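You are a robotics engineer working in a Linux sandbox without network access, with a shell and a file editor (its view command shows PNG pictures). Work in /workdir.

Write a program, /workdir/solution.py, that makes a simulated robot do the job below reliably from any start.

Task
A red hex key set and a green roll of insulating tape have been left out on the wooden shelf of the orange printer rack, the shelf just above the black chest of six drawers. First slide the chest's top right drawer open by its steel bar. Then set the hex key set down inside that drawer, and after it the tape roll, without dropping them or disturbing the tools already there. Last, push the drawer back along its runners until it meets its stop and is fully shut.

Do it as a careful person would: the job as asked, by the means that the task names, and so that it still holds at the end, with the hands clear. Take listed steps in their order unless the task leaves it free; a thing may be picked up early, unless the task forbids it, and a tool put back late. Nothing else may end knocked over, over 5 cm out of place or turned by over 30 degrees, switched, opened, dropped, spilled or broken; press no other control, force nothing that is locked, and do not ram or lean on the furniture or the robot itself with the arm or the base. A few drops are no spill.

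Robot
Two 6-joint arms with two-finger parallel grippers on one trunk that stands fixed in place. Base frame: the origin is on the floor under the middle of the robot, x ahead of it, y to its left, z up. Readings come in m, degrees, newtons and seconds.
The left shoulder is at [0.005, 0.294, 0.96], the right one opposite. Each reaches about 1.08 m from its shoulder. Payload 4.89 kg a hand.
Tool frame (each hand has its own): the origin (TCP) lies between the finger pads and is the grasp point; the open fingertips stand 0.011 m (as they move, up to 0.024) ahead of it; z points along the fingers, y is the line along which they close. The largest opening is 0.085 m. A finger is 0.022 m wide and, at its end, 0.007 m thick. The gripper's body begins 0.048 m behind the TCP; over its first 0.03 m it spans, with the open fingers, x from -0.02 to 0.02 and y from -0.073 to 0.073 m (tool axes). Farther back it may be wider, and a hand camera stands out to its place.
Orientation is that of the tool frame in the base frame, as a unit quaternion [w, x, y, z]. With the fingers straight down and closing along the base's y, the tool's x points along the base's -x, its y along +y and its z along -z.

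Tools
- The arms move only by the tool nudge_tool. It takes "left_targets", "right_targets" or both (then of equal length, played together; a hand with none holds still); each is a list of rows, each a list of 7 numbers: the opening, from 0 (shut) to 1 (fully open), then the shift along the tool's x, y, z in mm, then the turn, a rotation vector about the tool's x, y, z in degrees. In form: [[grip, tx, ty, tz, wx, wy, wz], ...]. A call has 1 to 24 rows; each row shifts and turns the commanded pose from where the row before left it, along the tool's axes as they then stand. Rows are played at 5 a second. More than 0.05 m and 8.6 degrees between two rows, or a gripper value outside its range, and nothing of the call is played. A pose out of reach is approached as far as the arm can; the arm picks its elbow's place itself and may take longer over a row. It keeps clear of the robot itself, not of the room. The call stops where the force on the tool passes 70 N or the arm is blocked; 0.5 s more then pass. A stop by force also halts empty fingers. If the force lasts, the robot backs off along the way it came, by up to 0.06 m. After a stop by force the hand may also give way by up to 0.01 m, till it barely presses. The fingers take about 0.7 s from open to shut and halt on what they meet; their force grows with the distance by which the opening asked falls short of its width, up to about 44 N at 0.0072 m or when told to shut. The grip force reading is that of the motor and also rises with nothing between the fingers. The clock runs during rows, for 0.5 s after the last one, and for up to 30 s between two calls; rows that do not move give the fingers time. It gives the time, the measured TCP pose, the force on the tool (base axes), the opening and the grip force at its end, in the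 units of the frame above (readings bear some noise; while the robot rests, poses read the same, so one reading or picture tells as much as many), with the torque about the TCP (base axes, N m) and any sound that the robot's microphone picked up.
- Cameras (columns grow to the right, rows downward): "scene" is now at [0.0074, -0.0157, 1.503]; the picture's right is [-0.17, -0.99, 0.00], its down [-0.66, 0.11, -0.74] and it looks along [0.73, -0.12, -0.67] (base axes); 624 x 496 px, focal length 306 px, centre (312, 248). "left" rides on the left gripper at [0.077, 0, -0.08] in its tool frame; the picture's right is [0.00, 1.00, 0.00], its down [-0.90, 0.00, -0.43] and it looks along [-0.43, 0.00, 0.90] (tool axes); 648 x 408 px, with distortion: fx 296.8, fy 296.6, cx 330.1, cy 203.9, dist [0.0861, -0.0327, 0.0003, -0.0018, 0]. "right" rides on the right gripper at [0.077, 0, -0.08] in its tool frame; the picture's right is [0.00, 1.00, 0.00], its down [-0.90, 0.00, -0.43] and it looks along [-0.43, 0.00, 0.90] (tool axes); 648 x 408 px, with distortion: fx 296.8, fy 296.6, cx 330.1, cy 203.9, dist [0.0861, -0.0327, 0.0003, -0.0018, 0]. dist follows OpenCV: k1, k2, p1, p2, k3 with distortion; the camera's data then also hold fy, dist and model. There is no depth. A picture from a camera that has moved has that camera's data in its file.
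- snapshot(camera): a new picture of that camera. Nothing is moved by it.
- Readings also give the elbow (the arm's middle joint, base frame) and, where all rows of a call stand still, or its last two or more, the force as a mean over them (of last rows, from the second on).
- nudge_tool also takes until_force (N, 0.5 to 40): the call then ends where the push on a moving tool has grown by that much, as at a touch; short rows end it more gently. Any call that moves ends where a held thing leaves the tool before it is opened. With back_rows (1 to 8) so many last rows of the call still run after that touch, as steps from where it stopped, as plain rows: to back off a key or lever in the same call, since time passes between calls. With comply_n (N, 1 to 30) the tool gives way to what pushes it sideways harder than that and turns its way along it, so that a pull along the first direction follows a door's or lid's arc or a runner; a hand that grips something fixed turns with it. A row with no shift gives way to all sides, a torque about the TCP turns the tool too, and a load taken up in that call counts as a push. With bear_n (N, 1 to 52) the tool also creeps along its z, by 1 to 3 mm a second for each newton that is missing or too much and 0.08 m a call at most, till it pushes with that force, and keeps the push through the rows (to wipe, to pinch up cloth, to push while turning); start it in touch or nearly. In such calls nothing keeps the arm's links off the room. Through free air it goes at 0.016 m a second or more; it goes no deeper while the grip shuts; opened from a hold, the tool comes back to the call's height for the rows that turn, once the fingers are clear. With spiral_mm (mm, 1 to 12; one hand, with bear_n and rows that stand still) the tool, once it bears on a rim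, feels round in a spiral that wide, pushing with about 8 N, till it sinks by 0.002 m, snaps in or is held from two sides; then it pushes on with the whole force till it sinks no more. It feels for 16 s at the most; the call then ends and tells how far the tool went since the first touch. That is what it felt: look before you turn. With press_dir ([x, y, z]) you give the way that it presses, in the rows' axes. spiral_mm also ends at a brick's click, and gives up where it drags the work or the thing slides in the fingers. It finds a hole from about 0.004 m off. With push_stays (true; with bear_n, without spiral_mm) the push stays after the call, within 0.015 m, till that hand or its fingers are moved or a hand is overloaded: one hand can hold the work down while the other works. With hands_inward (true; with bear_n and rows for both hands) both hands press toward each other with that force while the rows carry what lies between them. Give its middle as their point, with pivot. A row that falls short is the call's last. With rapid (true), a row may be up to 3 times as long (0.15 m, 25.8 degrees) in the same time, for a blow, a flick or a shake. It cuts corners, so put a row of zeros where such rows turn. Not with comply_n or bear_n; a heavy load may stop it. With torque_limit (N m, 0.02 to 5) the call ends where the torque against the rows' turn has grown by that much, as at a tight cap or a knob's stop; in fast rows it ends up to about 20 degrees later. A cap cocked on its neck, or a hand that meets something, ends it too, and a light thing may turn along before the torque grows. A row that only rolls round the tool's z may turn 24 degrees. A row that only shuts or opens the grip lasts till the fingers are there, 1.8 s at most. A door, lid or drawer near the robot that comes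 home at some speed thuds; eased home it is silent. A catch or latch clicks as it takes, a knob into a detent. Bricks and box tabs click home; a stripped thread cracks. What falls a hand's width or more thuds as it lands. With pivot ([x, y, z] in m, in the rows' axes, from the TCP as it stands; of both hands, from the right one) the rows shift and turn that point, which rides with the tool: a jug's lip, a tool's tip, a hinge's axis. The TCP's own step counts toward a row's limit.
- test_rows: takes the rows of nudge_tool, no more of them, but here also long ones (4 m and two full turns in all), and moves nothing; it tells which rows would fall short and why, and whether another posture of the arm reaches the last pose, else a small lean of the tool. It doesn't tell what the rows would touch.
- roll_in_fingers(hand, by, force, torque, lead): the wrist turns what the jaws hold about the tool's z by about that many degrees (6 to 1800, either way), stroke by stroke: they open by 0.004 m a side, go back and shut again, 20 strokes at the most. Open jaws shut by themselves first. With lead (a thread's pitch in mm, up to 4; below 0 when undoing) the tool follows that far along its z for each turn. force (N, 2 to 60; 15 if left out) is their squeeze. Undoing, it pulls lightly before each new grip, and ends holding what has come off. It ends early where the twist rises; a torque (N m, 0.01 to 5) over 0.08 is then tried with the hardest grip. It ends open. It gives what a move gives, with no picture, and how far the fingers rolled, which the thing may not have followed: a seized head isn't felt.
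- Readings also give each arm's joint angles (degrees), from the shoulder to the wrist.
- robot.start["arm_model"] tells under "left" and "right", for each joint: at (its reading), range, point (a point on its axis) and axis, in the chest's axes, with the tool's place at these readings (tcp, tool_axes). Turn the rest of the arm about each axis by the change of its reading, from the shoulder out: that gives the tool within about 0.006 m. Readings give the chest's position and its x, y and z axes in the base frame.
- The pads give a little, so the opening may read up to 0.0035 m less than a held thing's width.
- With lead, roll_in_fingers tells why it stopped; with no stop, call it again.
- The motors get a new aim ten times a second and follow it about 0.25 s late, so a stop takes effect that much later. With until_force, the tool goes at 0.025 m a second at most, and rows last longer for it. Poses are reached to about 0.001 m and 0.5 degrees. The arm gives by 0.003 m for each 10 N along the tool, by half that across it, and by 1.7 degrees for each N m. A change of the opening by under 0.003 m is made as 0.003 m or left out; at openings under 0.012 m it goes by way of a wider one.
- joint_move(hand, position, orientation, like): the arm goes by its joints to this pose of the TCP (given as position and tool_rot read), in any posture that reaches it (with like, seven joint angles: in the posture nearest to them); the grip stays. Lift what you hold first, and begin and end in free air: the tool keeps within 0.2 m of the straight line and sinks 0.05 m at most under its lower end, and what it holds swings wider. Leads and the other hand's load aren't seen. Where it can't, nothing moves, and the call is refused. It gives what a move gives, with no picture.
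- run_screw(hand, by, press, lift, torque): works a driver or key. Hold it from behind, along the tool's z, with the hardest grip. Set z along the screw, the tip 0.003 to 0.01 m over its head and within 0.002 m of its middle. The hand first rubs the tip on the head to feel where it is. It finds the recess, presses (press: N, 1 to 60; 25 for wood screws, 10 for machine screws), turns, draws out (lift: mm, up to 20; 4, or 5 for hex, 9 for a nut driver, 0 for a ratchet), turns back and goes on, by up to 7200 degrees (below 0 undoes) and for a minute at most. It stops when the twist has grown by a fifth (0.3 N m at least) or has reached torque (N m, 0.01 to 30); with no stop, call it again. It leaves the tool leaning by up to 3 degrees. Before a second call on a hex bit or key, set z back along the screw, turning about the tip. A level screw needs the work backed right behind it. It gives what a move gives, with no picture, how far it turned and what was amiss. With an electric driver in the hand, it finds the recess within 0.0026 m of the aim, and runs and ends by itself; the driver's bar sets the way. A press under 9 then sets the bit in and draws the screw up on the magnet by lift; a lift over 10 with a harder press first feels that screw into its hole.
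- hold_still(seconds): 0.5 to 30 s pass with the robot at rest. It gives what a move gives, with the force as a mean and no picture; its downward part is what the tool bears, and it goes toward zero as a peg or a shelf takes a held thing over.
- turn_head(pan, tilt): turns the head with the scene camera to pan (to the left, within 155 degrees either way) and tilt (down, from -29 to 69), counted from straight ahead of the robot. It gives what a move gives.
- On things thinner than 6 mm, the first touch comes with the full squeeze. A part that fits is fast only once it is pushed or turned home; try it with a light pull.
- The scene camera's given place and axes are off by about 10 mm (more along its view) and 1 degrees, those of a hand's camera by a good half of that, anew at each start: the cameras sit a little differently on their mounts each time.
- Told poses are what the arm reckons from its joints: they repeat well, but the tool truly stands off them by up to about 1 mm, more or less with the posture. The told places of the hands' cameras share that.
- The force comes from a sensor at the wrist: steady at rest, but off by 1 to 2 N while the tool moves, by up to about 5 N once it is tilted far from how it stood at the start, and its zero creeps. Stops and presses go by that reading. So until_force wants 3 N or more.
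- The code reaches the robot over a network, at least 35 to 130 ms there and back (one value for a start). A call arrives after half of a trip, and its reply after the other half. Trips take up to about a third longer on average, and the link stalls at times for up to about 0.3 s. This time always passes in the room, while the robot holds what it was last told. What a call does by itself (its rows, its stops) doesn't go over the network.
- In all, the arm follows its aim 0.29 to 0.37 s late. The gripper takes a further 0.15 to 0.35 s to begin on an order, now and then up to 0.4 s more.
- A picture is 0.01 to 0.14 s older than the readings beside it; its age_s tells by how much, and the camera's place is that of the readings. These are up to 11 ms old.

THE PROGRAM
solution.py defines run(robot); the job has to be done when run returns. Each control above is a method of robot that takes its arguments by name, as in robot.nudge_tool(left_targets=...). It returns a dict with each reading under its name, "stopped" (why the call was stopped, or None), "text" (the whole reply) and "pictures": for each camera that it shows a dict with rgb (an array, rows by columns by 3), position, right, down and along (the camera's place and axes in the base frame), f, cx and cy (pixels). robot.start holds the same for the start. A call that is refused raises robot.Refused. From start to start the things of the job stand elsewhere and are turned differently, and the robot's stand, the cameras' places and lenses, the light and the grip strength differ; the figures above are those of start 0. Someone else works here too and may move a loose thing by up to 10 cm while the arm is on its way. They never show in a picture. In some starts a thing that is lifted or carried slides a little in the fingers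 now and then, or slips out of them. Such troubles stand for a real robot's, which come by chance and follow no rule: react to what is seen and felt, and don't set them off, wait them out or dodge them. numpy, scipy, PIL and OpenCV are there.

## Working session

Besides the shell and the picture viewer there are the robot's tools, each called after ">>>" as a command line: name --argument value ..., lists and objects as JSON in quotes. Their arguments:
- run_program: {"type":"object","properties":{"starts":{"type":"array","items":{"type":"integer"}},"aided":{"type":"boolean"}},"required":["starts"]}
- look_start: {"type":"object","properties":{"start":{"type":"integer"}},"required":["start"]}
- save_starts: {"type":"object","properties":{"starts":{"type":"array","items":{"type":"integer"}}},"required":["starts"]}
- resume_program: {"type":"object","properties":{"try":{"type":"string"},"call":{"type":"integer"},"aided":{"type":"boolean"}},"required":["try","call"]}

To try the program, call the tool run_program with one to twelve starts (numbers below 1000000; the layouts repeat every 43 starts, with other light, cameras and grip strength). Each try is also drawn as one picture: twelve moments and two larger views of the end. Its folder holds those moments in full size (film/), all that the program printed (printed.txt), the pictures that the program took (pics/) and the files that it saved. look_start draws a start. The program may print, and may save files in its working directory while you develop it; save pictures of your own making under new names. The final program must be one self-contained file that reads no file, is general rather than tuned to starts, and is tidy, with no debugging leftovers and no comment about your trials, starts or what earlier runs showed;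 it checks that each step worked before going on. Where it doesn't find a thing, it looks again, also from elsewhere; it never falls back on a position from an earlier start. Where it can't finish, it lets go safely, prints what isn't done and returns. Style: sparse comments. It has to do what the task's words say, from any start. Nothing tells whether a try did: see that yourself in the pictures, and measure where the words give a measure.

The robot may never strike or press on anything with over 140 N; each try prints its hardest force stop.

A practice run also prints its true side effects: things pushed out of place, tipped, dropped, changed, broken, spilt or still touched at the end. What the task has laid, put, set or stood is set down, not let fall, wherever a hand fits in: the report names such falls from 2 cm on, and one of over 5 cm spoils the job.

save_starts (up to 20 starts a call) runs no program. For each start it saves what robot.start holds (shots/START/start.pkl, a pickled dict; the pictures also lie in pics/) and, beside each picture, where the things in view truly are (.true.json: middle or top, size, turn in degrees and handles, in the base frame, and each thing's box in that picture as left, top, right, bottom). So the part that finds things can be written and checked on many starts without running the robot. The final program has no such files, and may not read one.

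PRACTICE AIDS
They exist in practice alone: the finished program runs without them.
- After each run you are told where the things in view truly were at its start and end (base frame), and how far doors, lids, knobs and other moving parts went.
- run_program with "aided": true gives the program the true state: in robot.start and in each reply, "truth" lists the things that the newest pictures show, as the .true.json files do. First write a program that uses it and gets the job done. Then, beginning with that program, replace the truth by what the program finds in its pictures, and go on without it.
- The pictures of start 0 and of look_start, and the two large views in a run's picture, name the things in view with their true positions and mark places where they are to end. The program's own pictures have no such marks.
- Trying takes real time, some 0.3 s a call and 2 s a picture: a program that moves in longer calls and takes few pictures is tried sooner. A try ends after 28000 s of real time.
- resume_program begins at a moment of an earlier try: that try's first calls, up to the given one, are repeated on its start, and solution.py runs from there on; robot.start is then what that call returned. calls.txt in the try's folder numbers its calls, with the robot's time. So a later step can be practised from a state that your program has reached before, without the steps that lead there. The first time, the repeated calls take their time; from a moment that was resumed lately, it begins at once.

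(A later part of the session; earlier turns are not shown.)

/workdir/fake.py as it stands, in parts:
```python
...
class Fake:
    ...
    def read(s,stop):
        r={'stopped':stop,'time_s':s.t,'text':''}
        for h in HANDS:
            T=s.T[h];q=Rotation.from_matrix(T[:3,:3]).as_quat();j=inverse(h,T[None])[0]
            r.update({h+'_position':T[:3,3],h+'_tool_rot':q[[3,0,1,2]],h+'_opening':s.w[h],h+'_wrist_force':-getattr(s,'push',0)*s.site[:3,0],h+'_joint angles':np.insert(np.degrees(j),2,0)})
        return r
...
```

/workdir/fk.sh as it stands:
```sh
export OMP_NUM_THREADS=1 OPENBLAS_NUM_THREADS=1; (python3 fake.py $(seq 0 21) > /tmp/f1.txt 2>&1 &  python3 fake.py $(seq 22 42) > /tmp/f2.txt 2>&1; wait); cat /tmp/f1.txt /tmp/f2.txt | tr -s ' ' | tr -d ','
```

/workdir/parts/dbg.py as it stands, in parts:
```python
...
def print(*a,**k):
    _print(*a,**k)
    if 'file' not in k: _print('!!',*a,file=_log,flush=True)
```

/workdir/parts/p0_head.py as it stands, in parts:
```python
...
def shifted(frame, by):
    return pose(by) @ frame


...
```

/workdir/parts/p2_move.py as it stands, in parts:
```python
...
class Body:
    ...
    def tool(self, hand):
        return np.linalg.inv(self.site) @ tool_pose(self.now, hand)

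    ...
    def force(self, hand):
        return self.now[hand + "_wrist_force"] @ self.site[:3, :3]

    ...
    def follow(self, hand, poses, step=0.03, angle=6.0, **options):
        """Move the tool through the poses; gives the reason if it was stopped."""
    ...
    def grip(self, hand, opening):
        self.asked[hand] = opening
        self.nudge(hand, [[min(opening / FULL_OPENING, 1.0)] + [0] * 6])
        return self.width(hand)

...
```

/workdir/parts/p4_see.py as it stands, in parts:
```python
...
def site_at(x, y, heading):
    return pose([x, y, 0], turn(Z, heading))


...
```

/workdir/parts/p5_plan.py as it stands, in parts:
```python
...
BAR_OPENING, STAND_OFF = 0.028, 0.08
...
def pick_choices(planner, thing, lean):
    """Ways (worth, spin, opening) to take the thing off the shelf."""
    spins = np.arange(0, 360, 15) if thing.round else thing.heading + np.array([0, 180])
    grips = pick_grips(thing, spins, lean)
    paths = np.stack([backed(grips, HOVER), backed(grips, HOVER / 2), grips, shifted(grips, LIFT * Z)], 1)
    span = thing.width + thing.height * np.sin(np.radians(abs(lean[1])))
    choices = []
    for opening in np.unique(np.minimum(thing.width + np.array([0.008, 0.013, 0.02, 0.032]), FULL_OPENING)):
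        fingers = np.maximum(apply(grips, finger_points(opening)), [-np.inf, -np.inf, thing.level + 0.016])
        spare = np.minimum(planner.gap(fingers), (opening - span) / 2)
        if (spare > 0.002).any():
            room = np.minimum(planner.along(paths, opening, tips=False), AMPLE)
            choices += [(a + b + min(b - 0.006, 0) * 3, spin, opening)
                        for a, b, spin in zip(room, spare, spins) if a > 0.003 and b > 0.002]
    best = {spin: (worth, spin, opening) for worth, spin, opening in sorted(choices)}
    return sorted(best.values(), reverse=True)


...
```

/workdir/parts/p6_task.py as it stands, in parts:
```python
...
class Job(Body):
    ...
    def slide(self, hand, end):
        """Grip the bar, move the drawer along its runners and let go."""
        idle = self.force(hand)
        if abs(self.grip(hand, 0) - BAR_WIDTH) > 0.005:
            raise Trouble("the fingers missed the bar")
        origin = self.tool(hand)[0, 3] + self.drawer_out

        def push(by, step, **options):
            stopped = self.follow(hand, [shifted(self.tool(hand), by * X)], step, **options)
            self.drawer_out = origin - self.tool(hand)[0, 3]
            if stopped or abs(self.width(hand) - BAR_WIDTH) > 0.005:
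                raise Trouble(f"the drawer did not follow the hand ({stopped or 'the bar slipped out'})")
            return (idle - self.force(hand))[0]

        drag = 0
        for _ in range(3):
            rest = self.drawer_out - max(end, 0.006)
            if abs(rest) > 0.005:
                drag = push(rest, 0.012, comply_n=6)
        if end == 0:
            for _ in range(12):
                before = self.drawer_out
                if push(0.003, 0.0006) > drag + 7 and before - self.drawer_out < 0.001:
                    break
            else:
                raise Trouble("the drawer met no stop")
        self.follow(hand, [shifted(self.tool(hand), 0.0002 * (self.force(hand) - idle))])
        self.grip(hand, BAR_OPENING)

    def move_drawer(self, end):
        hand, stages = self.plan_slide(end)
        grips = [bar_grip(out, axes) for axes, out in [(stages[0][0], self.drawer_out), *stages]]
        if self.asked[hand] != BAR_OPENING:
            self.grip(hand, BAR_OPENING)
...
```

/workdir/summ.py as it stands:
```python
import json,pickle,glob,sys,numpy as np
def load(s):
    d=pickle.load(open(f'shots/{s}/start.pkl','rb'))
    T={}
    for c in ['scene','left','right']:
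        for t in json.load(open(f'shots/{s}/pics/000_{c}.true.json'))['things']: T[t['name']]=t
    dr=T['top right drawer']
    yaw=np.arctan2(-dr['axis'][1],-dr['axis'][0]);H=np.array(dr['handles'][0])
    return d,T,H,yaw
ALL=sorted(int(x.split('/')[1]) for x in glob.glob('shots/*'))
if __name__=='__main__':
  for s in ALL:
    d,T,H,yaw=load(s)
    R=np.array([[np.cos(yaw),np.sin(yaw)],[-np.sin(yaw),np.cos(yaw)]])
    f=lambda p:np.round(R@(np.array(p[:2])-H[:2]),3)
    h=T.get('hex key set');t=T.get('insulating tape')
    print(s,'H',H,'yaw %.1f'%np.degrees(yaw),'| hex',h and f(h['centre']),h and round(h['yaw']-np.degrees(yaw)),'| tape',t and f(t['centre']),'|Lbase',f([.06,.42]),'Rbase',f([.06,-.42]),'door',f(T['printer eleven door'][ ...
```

```bash
cd /workdir && bash fk.sh | cut -c1-170
```

```text
0 | cpu 5 t 146 min 18 | r [(0 5 0 0.08) (-15 50 0 0.31)] w28 | l t[0 0 0] o66 [-17 16 60] w104 | l t[-12 0 0] o85 [-15 6 300] w99
1 | cpu 5 t 145 min 18 | r [(-15 5 0 0.07) (-15 50 0 0.29)] w22 | l t[0 0 0] o66 [-15 16 60] w107 | l t[-12 0 0] o85 [-13 6 300] w97
2 | cpu 4 t 136 min 23 | r [(-15 5 0 0.07) (-15 50 0 0.29)] w22 | l t[-12 0 0] o66 [-12 4 300] w93 | l t[-12 0 0] o85 [-13 15 60] w97
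3 | cpu 4 t 134 min 10 | r [(0 0 0 0.08) (0 35 0 0.31)] w41 | r t[0 0 0] o66 [-15 10 60] w106 | r t[-24 0 0] o85 [-11 -18 270] w72
 ('right' array([-0.11 -0.18 0.87]) array([-39. 44. 76. 136. 108. 48.]))
4 | cpu 5 t 144 min 18 | l [(-15 0 0 0.18) (-15 50 0 0.29)] w12 | l t[0 0 0] o66 [-15 16 60] w86 | l t[0 0 0] o85 [-13 6 120] w111
5 | cpu 4 t 138 min 6 | r [(-15 5 0 0.07) (-15 50 0 0.29)] w22 | l t[-12 0 0] o66 [-12 4 300] w71 | l t[-24 0 0] o85 [-13 15 60] w88
 ('left' array([0.1  0.49 0.97]) array([ 7. 45. 56. 113. 91. 7.]))
6 | cpu 4 t 153 min 23 | r [(0 5 0 0.08) (0 50 0 0.31)] w29 | l t[24 0 0] o66 [-14 4 120] w90 | l t[-12 0 0] o85 [-15 15 60] w96
7 | cpu 5 t 139 min 18 | r [(0 5 0 0.08) (0 50 0 0.31)] w23 | l t[12 0 0] o66 [-11 -14 120] w106 | l t[0 0 0] o85 [-15 10 60] w110
8 | cpu 5 t 139 min 18 | r [(0 5 0 0.08) (0 50 0 0.31)] w29 | l t[0 0 0] o54 [-17 16 60] w83 | l t[12 0 0] o85 [-12 6 210] w105
9 | cpu 4 t 148 min 9 | l [(-15 0 0 0.18) (-15 50 0 0.29)] w12 | l t[0 0 0] o66 [-15 16 60] w67 | l t[0 0 0] o85 [-13 6 300] w110
 ('left' array([0.11 0.48 1. ]) array([ 4. 43. 51. 94. 90. 3.]))
10 | cpu 4 t 130 min 16 | r [(0 -8 0 0.12) (0 20 0 0.31)] w47 | r t[-24 0 0] o66 [-14 4 300] w102 | l t[12 0 0] o85 [-15 16 210] w94
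11 | cpu 4 t 142 min 31 | r [(15 -8 0 0.08) (15 20 0 0.31)] w41 | r t[-12 0 0] o66 [-14 4 300] w95 | r t[12 0 0] o85 [-14 15 210] w97
12 | cpu 5 t 140 min 18 | r [(0 5 0 0.08) (0 50 0 0.31)] w29 | l t[0 0 0] o54 [-17 16 60] w83 | l t[12 0 0] o85 [-12 6 210] w105
13 | cpu 5 t 139 min 18 | r [(0 5 0 0.08) (0 50 0 0.31)] w29 | l t[0 0 0] o66 [-17 16 60] w108 | l t[-24 0 0] o85 [-15 6 270] w95
14 | cpu 5 t 147 min 24 | r [(0 0 0 0.08) (15 35 0 0.31)] w40 | r t[12 0 0] o66 [-11 -14 120] w97 | r t[24 0 0] o85 [-12 9 210] w100
15 | cpu 4 t 129 min 16 | r [(-30 -8 0 0.15) (0 20 0 0.31)] w45 | r t[-24 0 0] o66 [-14 4 300] w89 | l t[12 0 0] o85 [-15 16 210] w90
16 | cpu 5 t 141 min 24 | r [(15 -8 0 0.08) (15 20 0 0.31)] w41 | r t[12 0 0] o66 [-11 -14 120] w103 | r t[-24 0 0] o85 [-14 6 300] w94
17 | cpu 5 t 145 min 23 | l [(0 -8 0 0.08) (15 35 0 0.31)] w38 | l t[-24 0 0] o66 [-14 4 300] w96 | l t[-12 0 0] o85 [-15 15 60] w88
18 | cpu 8 t 150 min 11 | r [(15 5 0 0.04) (30 35 0 0.31)] w20 | r t[12 0 0] o66 [-15 6 120] w104 | r t[32 -5 0] o85 [-15 16 240] w47
19 | cpu 4 t 139 min 16 | r [(0 -8 0 0.08) (-30 35 0 0.31)] w35 | l t[-12 0 0] o66 [-14 4 300] w91 | l t[24 0 0] o85 [-15 15 240] w96
20 | cpu 6 t 146 min 18 | r [(0 5 0 0.08) (-15 50 0 0.31)] w28 | l t[0 0 0] o66 [-17 16 60] w104 | l t[0 0 0] o85 [-15 6 300] w108
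21 | cpu 6 t 155 min 23 | r [(-30 -8 0 0.15) (0 20 0 0.31)] w45 | r t[24 0 0] o66 [-14 4 120] w100 | r t[-12 0 0] o85 [-15 15 60] w93
22 | cpu 4 t 139 min 15 | l [(-45 5 180 0.08) (-15 20 180 0.31)] w14 | l t[0 0 0] o66 [-17 16 60] w98 | l t[-12 0 0] o85 [-15 6 300] w104
23 | cpu 4 t 125 min 15 | r [(-15 0 0 0.27) (0 5 0 0.31)] w39 | l t[12 0 0] o66 [-15 16 210] w87 | l t[-24 0 0] o85 [-15 6 300] w87
24 | cpu 4 t 121 min 13 | r [(0 5 0 0.08) (15 20 0 0.31)] w33 | r t[0 0 0] o66 [-15 10 60] w95 | r t[24 0 0] o85 [ -9 -17 120] w84
25 | cpu 5 t 128 min 13 | r [(0 0 0 0.08) (15 35 0 0.31)] w40 | r t[0 0 0] o66 [-15 10 60] w94 | r t[24 0 0] o85 [ -9 -17 120] w86
26 | cpu 4 t 133 min 25 | r [(0 0 0 0.08) (0 50 0 0.31)] w31 | l t[-24 0 0] o66 [-14 4 300] w84 | l t[12 0 0] o85 [-14 15 210] w103
27 | cpu 5 t 149 min 13 | r [(0 -8 180 0.08) (0 35 180 0.31)] w43 | l t[-24. -9. -0.04] o66 [-14 1 300] w75 | l t[-24 0 0] o85 [-15 15 60] w64
28 | cpu 6 t 154 min 18 | l [(-15 -8 0 0.08) (-15 50 0 0.31)] w22 | l t[0 0 0] o66 [-17 16 60] w100 | l t[-12 0 0] o85 [-15 6 300] w97
29 | cpu 5 t 129 min 13 | r [(0 0 0 0.08) (15 35 0 0.31)] w40 | r t[0 0 0] o66 [-15 10 60] w104 | r t[24 0 0] o85 [ -9 -17 120] w81
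30 | cpu 5 t 144 min 16 | r [(0 5 180 0.08) (-15 50 180 0.31)] w28 | l t[0 0 0] o66 [-15 10 60] w97 | l t[-12 0 0] o85 [-11 4 0] w85
31 | cpu 6 t 144 min 23 | l [(-15 -8 0 0.08) (-15 50 0 0.31)] w22 | l t[-12 0 0] o66 [-14 4 300] w105 | l t[-12 0 0] o85 [-15 15 60] w88
32 | cpu 5 t 128 min 18 | l [(-30 0 0 0.15) (0 35 0 0.31)] w29 | l t[0 0 0] o66 [-17 16 60] w87 | l t[0 0 0] o85 [-15 6 300] w110
33 | cpu 4 t 128 min 15 | l [(-45 5 180 0.08) (-15 20 180 0.31)] w14 | l t[12 0 0] o66 [-14 7 210] w81 | l t[12 0 0] o85 [-15 15 150] w100
34 | cpu 6 t 145 min 18 | r [(0 5 0 0.08) (0 50 0 0.31)] w23 | l t[12 0 0] o66 [-11 -14 120] w105 | l t[-12 0 0] o85 [-15 6 300] w103
35 | cpu 6 t 150 min 18 | l [(-15 0 0 0.18) (-15 50 0 0.29)] w11 | l t[0 0 0] o66 [-15 16 60] w99 | l t[0 0 0] o85 [-13 6 300] w105
36 | cpu 5 t 122 min 15 | r [(-15 0 0 0.27) (0 5 0 0.31)] w39 | l t[12 0 0] o66 [-15 16 210] w92 | l t[-24 0 0] o85 [-15 6 300] w87
37 | cpu 5 t 140 min 23 | r [(0 5 0 0.08) (0 50 0 0.31)] w29 | l t[-12 0 0] o66 [-14 4 300] w101 | l t[-12 0 0] o85 [-15 15 60] w97
38 | cpu 6 t 150 min 7 | r [(0 -8 0 0.12) (0 20 0 0.31)] w47 | r t[36 0 0] o66 [-14 4 120] w72 | l t[-24 0 0] o85 [-15 15 60] w85
 ('right' array([-0.14 0.05 0.71]) array([ 22. 58. 89. 177. 111. -148.]))
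39 | cpu 6 t 152 min 23 | r [(0 5 0 0.08) (0 50 0 0.31)] w29 | l t[ 0. -9. 0.] o66 [-15 16 120] w95 | l t[-12 0 0] o85 [-15 6 300] w97
40 | cpu 6 t 150 min 18 | l [(-15 0 0 0.18) (-15 50 0 0.29)] w12 | l t[0 0 0] o66 [-15 16 60] w102 | l t[-12 0 0] o85 [-13 6 300] w100
41 | cpu 4 t 142 min 23 | r [(0 5 0 0.08) (0 50 0 0.31)] w29 | l t[-12 0 0] o66 [-14 4 300] w99 | l t[-12 0 0] o85 [-15 15 60] w94
42 | cpu 4 t 132 min 25 | r [(0 5 0 0.08) (0 50 0 0.31)] w29 | l t[-12 0 0] o54 [-14 4 300] w86 | l t[12 0 0] o85 [-14 15 210] w100
```

```bash
cd /workdir && cat > t.py <<'E'
import re,glob,numpy as np
from summ import load
for r in sorted(glob.glob('runs/01[01]_start*')):
    n=int(r.split('start')[1]);L=open(r+'/log.txt').read().split('\n');d,T,H,yaw=load(n%43)
    v=[l for l in L if l.startswith('view')][1];m=re.search(r'site \[(.*)\] (\S+)',v);e=float(m[2])-np.degrees(yaw)
    i2=L.index(v);seg=[];cur=None
    for l in L[:i2]:
        if not l.startswith('  t'): continue
        p=np.array(re.search(r'\[(.*?)\]',l)[1].split(),float);F=np.array(re.search(r'F \[(.*?)\]',l)[1].split(),float);w=float(re.search(r' w (\S+)',l)[1])
        if w<0.016:
            if cur is None: cur=[]; seg.append(cur)
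            cur.append((p,F))
        else: cur=None
    D=np.array([s[-2][0]-s[0][0] for s in seg]);dF=np.array([s[-2][1]-s[0][1] for s in seg])
    B=[np.array(re.search(r'\[(.*?)\]',l)[1].split(','),float) for l in L if l.startswith('find_bar') and 'None' not in l]
    k=np.abs(D[:,0]).argmax()
    print(n,'err %.2f'%e,'odo %.2f'%(e+np.degrees(np.arctan(D[k,1]/D[k,0]))),'len %.2f'%D[k,0],'dFy %.1f'%dF[k,1],'all %.2f'%(e+np.degrees(np.arctan(D[:,1].sum()/D[:,0].sum()))),'bar %.2f'%(e-np.degrees(B[1][1]/.31)))
E
python3 t.py
```

```text
18 err 0.58 odo -0.09 len -0.27 dFy 4.3 all -0.04 bar -0.01
2 err 0.81 odo -0.00 len -0.23 dFy 6.9 all -0.01 bar -0.10
22 err -0.92 odo -0.06 len -0.23 dFy -6.0 all -0.03 bar -0.07
27 err -0.16 odo -0.04 len -0.23 dFy 1.9 all -0.07 bar 0.14
28 err -0.08 odo 0.09 len -0.23 dFy -1.7 all 0.07 bar 0.16
39 err 0.24 odo 0.09 len -0.23 dFy -2.7 all 0.09 bar -0.30
5 err -0.54 odo 0.04 len -0.22 dFy -4.7 all 0.06 bar -0.26
6 err 0.02 odo 0.02 len -0.23 dFy -0.8 all 0.00 bar 0.00
133 err -0.99 odo -0.04 len -0.15 dFy -6.3 all -0.00 bar 0.06
136 err 1.02 odo 0.01 len -0.23 dFy 2.2 all -0.01 bar -0.20
137 err 0.10 odo 0.00 len -0.23 dFy -2.6 all 0.03 bar -0.08
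138 err -0.91 odo -0.13 len -0.19 dFy -6.7 all -0.13 bar 0.31
140 err -0.08 odo 0.05 len -0.27 dFy -3.1 all -0.01 bar -0.21
141 err 0.40 odo 0.06 len -0.23 dFy 3.8 all 0.07 bar -0.17
142 err 0.03 odo -0.07 len -0.23 dFy -0.7 all -0.08 bar -0.21
143 err 0.84 odo 0.00 len -0.23 dFy 3.0 all 0.04 bar 0.01
144 err 0.67 odo -0.00 len -0.20 dFy 6.2 all -0.04 bar 1.34
145 err 0.18 odo -0.07 len -0.23 dFy 1.2 all -0.06 bar 0.01
146 err 0.73 odo -0.06 len -0.20 dFy 6.4 all -0.03 bar 0.79
148 err -0.04 odo -0.07 len -0.19 dFy 0.9 all -0.06 bar -0.13
```

```bash
cd /workdir && tail -11 runs/011_start146/log.txt | cut -c1-170; tail -9 runs/011_start140/log.txt | cut -c1-170; python3 - <<'E'
def sub(p,*pairs):
    s=open(p).read()
    for a,b in pairs:
        assert s.count(a)==1,(p,a,s.count(a));s=s.replace(a,b)
    open(p,'w').write(s)
sub('parts/p6_task.py',
('''        origin = self.tool(hand)[0, 3] + self.drawer_out
''','''        began = self.tool(hand)[:2, 3]
        origin = began[0] + self.drawer_out
'''),
('''        self.follow(hand, [shifted(self.tool(hand), 0.0002 * (self.force(hand) - idle))])
        self.grip(hand, BAR_OPENING)
''','''        self.follow(hand, [shifted(self.tool(hand), 0.0002 * (self.force(hand) - idle))])
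        pulled, aside = began - self.tool(hand)[:2, 3]
        if pulled > 0.12 and abs(aside) < 0.06 * pulled:
            # The runners tell the rack's heading better than the pictures do.
            self.site = self.site @ site_at(0, 0, np.degrees(aside / pulled))
        self.grip(hand, BAR_OPENING)
'''))
sub('parts/p5_plan.py',
('''            choices += [(a + b + min(b - 0.006, 0) * 3, spin, opening)
                        for a, b, spin in zip(room, spare, spins) if a > 0.003 and b > 0.002]
''','''            worths = room + spare + 2 * np.minimum(room - 0.012, 0) + 3 * np.minimum(spare - 0.006, 0)
            choices += [(worths[k], spins[k], opening) for k in np.flatnonzero((room > 0.003) & (spare > 0.002))]
'''))
E
./mk.sh p4_see.py p5_plan.py p6_task.py dbg.py; python3 fake.py 5 9 27 38 18 | tr -s ' '
```

```text
  t 202.0 l 1 [-0.1275 -0.0051  0.7674] F [-3.  -2.8 -5.3] w 0.0278 [ 34  63  82 188 132 115]  
  t 204.7 l 10 [-0.1192  0.0023  0.7617] F [-3.4 -5.6 -7.6] w 0.0278 [ 30  88  63 250 121  85]  
  t 206.1 l 1 [-0.1194  0.0022  0.7631] F [-2.8 -6.1 -3.3] w 0.0115 [ 30  88  63 250 121  85]  
  t 208.8 l 10 [-0.0081  0.0008  0.7633] F [-10.4  -8.   -4.3] w 0.0115 [ 26  98  36 233 116  86] {'comply_n': 6} 
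  t 210.6 l 6 [-0.0047  0.0008  0.7633] F [-11.9  -6.8  -5.1] w 0.0115 [ 25  98  35 232 116  86]  
  t 212.5 l 6 [-0.002   0.0006  0.7634] F [-11.9  -7.2  -3.7] w 0.0115 [ 25  99  34 232 116  86]  
  t 214.3 l 6 [0.0007 0.0009 0.7634] F [-13.1  -6.7  -3.4] w 0.0115 [ 25  99  33 231 116  86]   heard: thud
  t 216.2 l 6 [0.0007 0.0009 0.7633] F [-23.   -4.6  -1. ] w 0.0115 [ 25  99  33 231 116  86]  
  t 217.1 l 1 [0.0007 0.0009 0.7634] F [-13.2  -7.1  -4.8] w 0.0115 [ 25  99  33 231 116  86]  
  t 218.7 l 1 [0.0007 0.0008 0.7634] F [-3.5 -6.2 -7.3] w 0.0285 [ 25  99  33 232 116  86]  
  t 220.4 l 5 [-0.0755  0.0022  0.7509] F [-2.8 -6.1 -7.4] w 0.0285 [ 28  93  52 245 118  86]  
  t 173.2 r 3 [-0.0128 -0.0001  0.7621] F [-18.2   6.6   2.1] w 0.012 [-39  91  55 250  36  99] {'comply_n': 6} 
  t 174.1 r 1 [-0.0057 -0.0004  0.7621] F [-18.1   7.4   2.3] w 0.012 [-39  91  54 248  37  98] {'comply_n': 6} 
  t 176.1 r 6 [-0.0037 -0.0003  0.7619] F [-17.8   7.5   2.6] w 0.012 [-39  91  53 248  37  98]  
  t 178.0 r 6 [-0.0005 -0.0004  0.7619] F [-17.2   6.9   2.3] w 0.012 [-38  92  53 247  37  98]  
  t 179.9 r 6 [-0.0003 -0.0004  0.7619] F [-24.3   5.2   2.2] w 0.012 [-38  92  53 247  37  98]  
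  t 181.9 r 6 [-0.0002 -0.0005  0.7619] F [-32.6   8.3   2.3] w 0.012 [-38  92  53 247  37  98]  
  t 182.8 r 1 [-0.0003 -0.0005  0.7619] F [-11.7   3.6   2.3] w 0.012 [-38  91  53 247  37  98]  
  t 185.0 r 1 [-0.0009 -0.0007  0.7622] F [-2.4  2.4  3.6] w 0.0283 [-38  91  53 247  38  98]  
  t 186.7 r 5 [-0.0724 -0.0195  0.7521] F [0.4 2.3 1.8] w 0.0283 [-44  88  65 258  32 100]  
5 | cpu 5 t 138 min 12 | r [(-15, 5, 0, 0.07), (-15, 50, 0, 0.29)] w22 | l t[-12 0 0] o54 [-12 4 300] w70 | l t[-24 0 0] o85 [-13 15 60] w88
9 | cpu 5 t 147 min 15 | l [(-15, 0, 0, 0.18), (-15, 50, 0, 0.29)] w12 | l t[-12 0 0] o54 [-12 4 300] w66 | l t[-12 0 0] o85 [-13 15 60] w98
27 | cpu 5 t 149 min 13 | r [(0, -8, 180, 0.08), (0, 35, 180, 0.31)] w43 | l t[-24. -9. -0.04] o66 [-14 1 300] w75 | l t[-24 0 0] o85 [-15 15 60] w64
38 | cpu 6 t 150 min 8 | r [(0, -8, 0, 0.12), (0, 20, 0, 0.31)] w47 | r t[36 0 0] o66 [-14 4 120] w72 | l t[-24 0 0] o85 [-15 15 60] w85
 ('right', array([-0.14, 0.05, 0.71]), array([ 22., 58., 89., 177., 111., -148.]))
18 | cpu 8 t 149 min 11 | r [(15, 5, 0, 0.04), (30, 35, 0, 0.31)] w20 | r t[12 0 0] o66 [-15 6 120] w104 | r t[32 0 0] o75 [-15 16 240] w46
```

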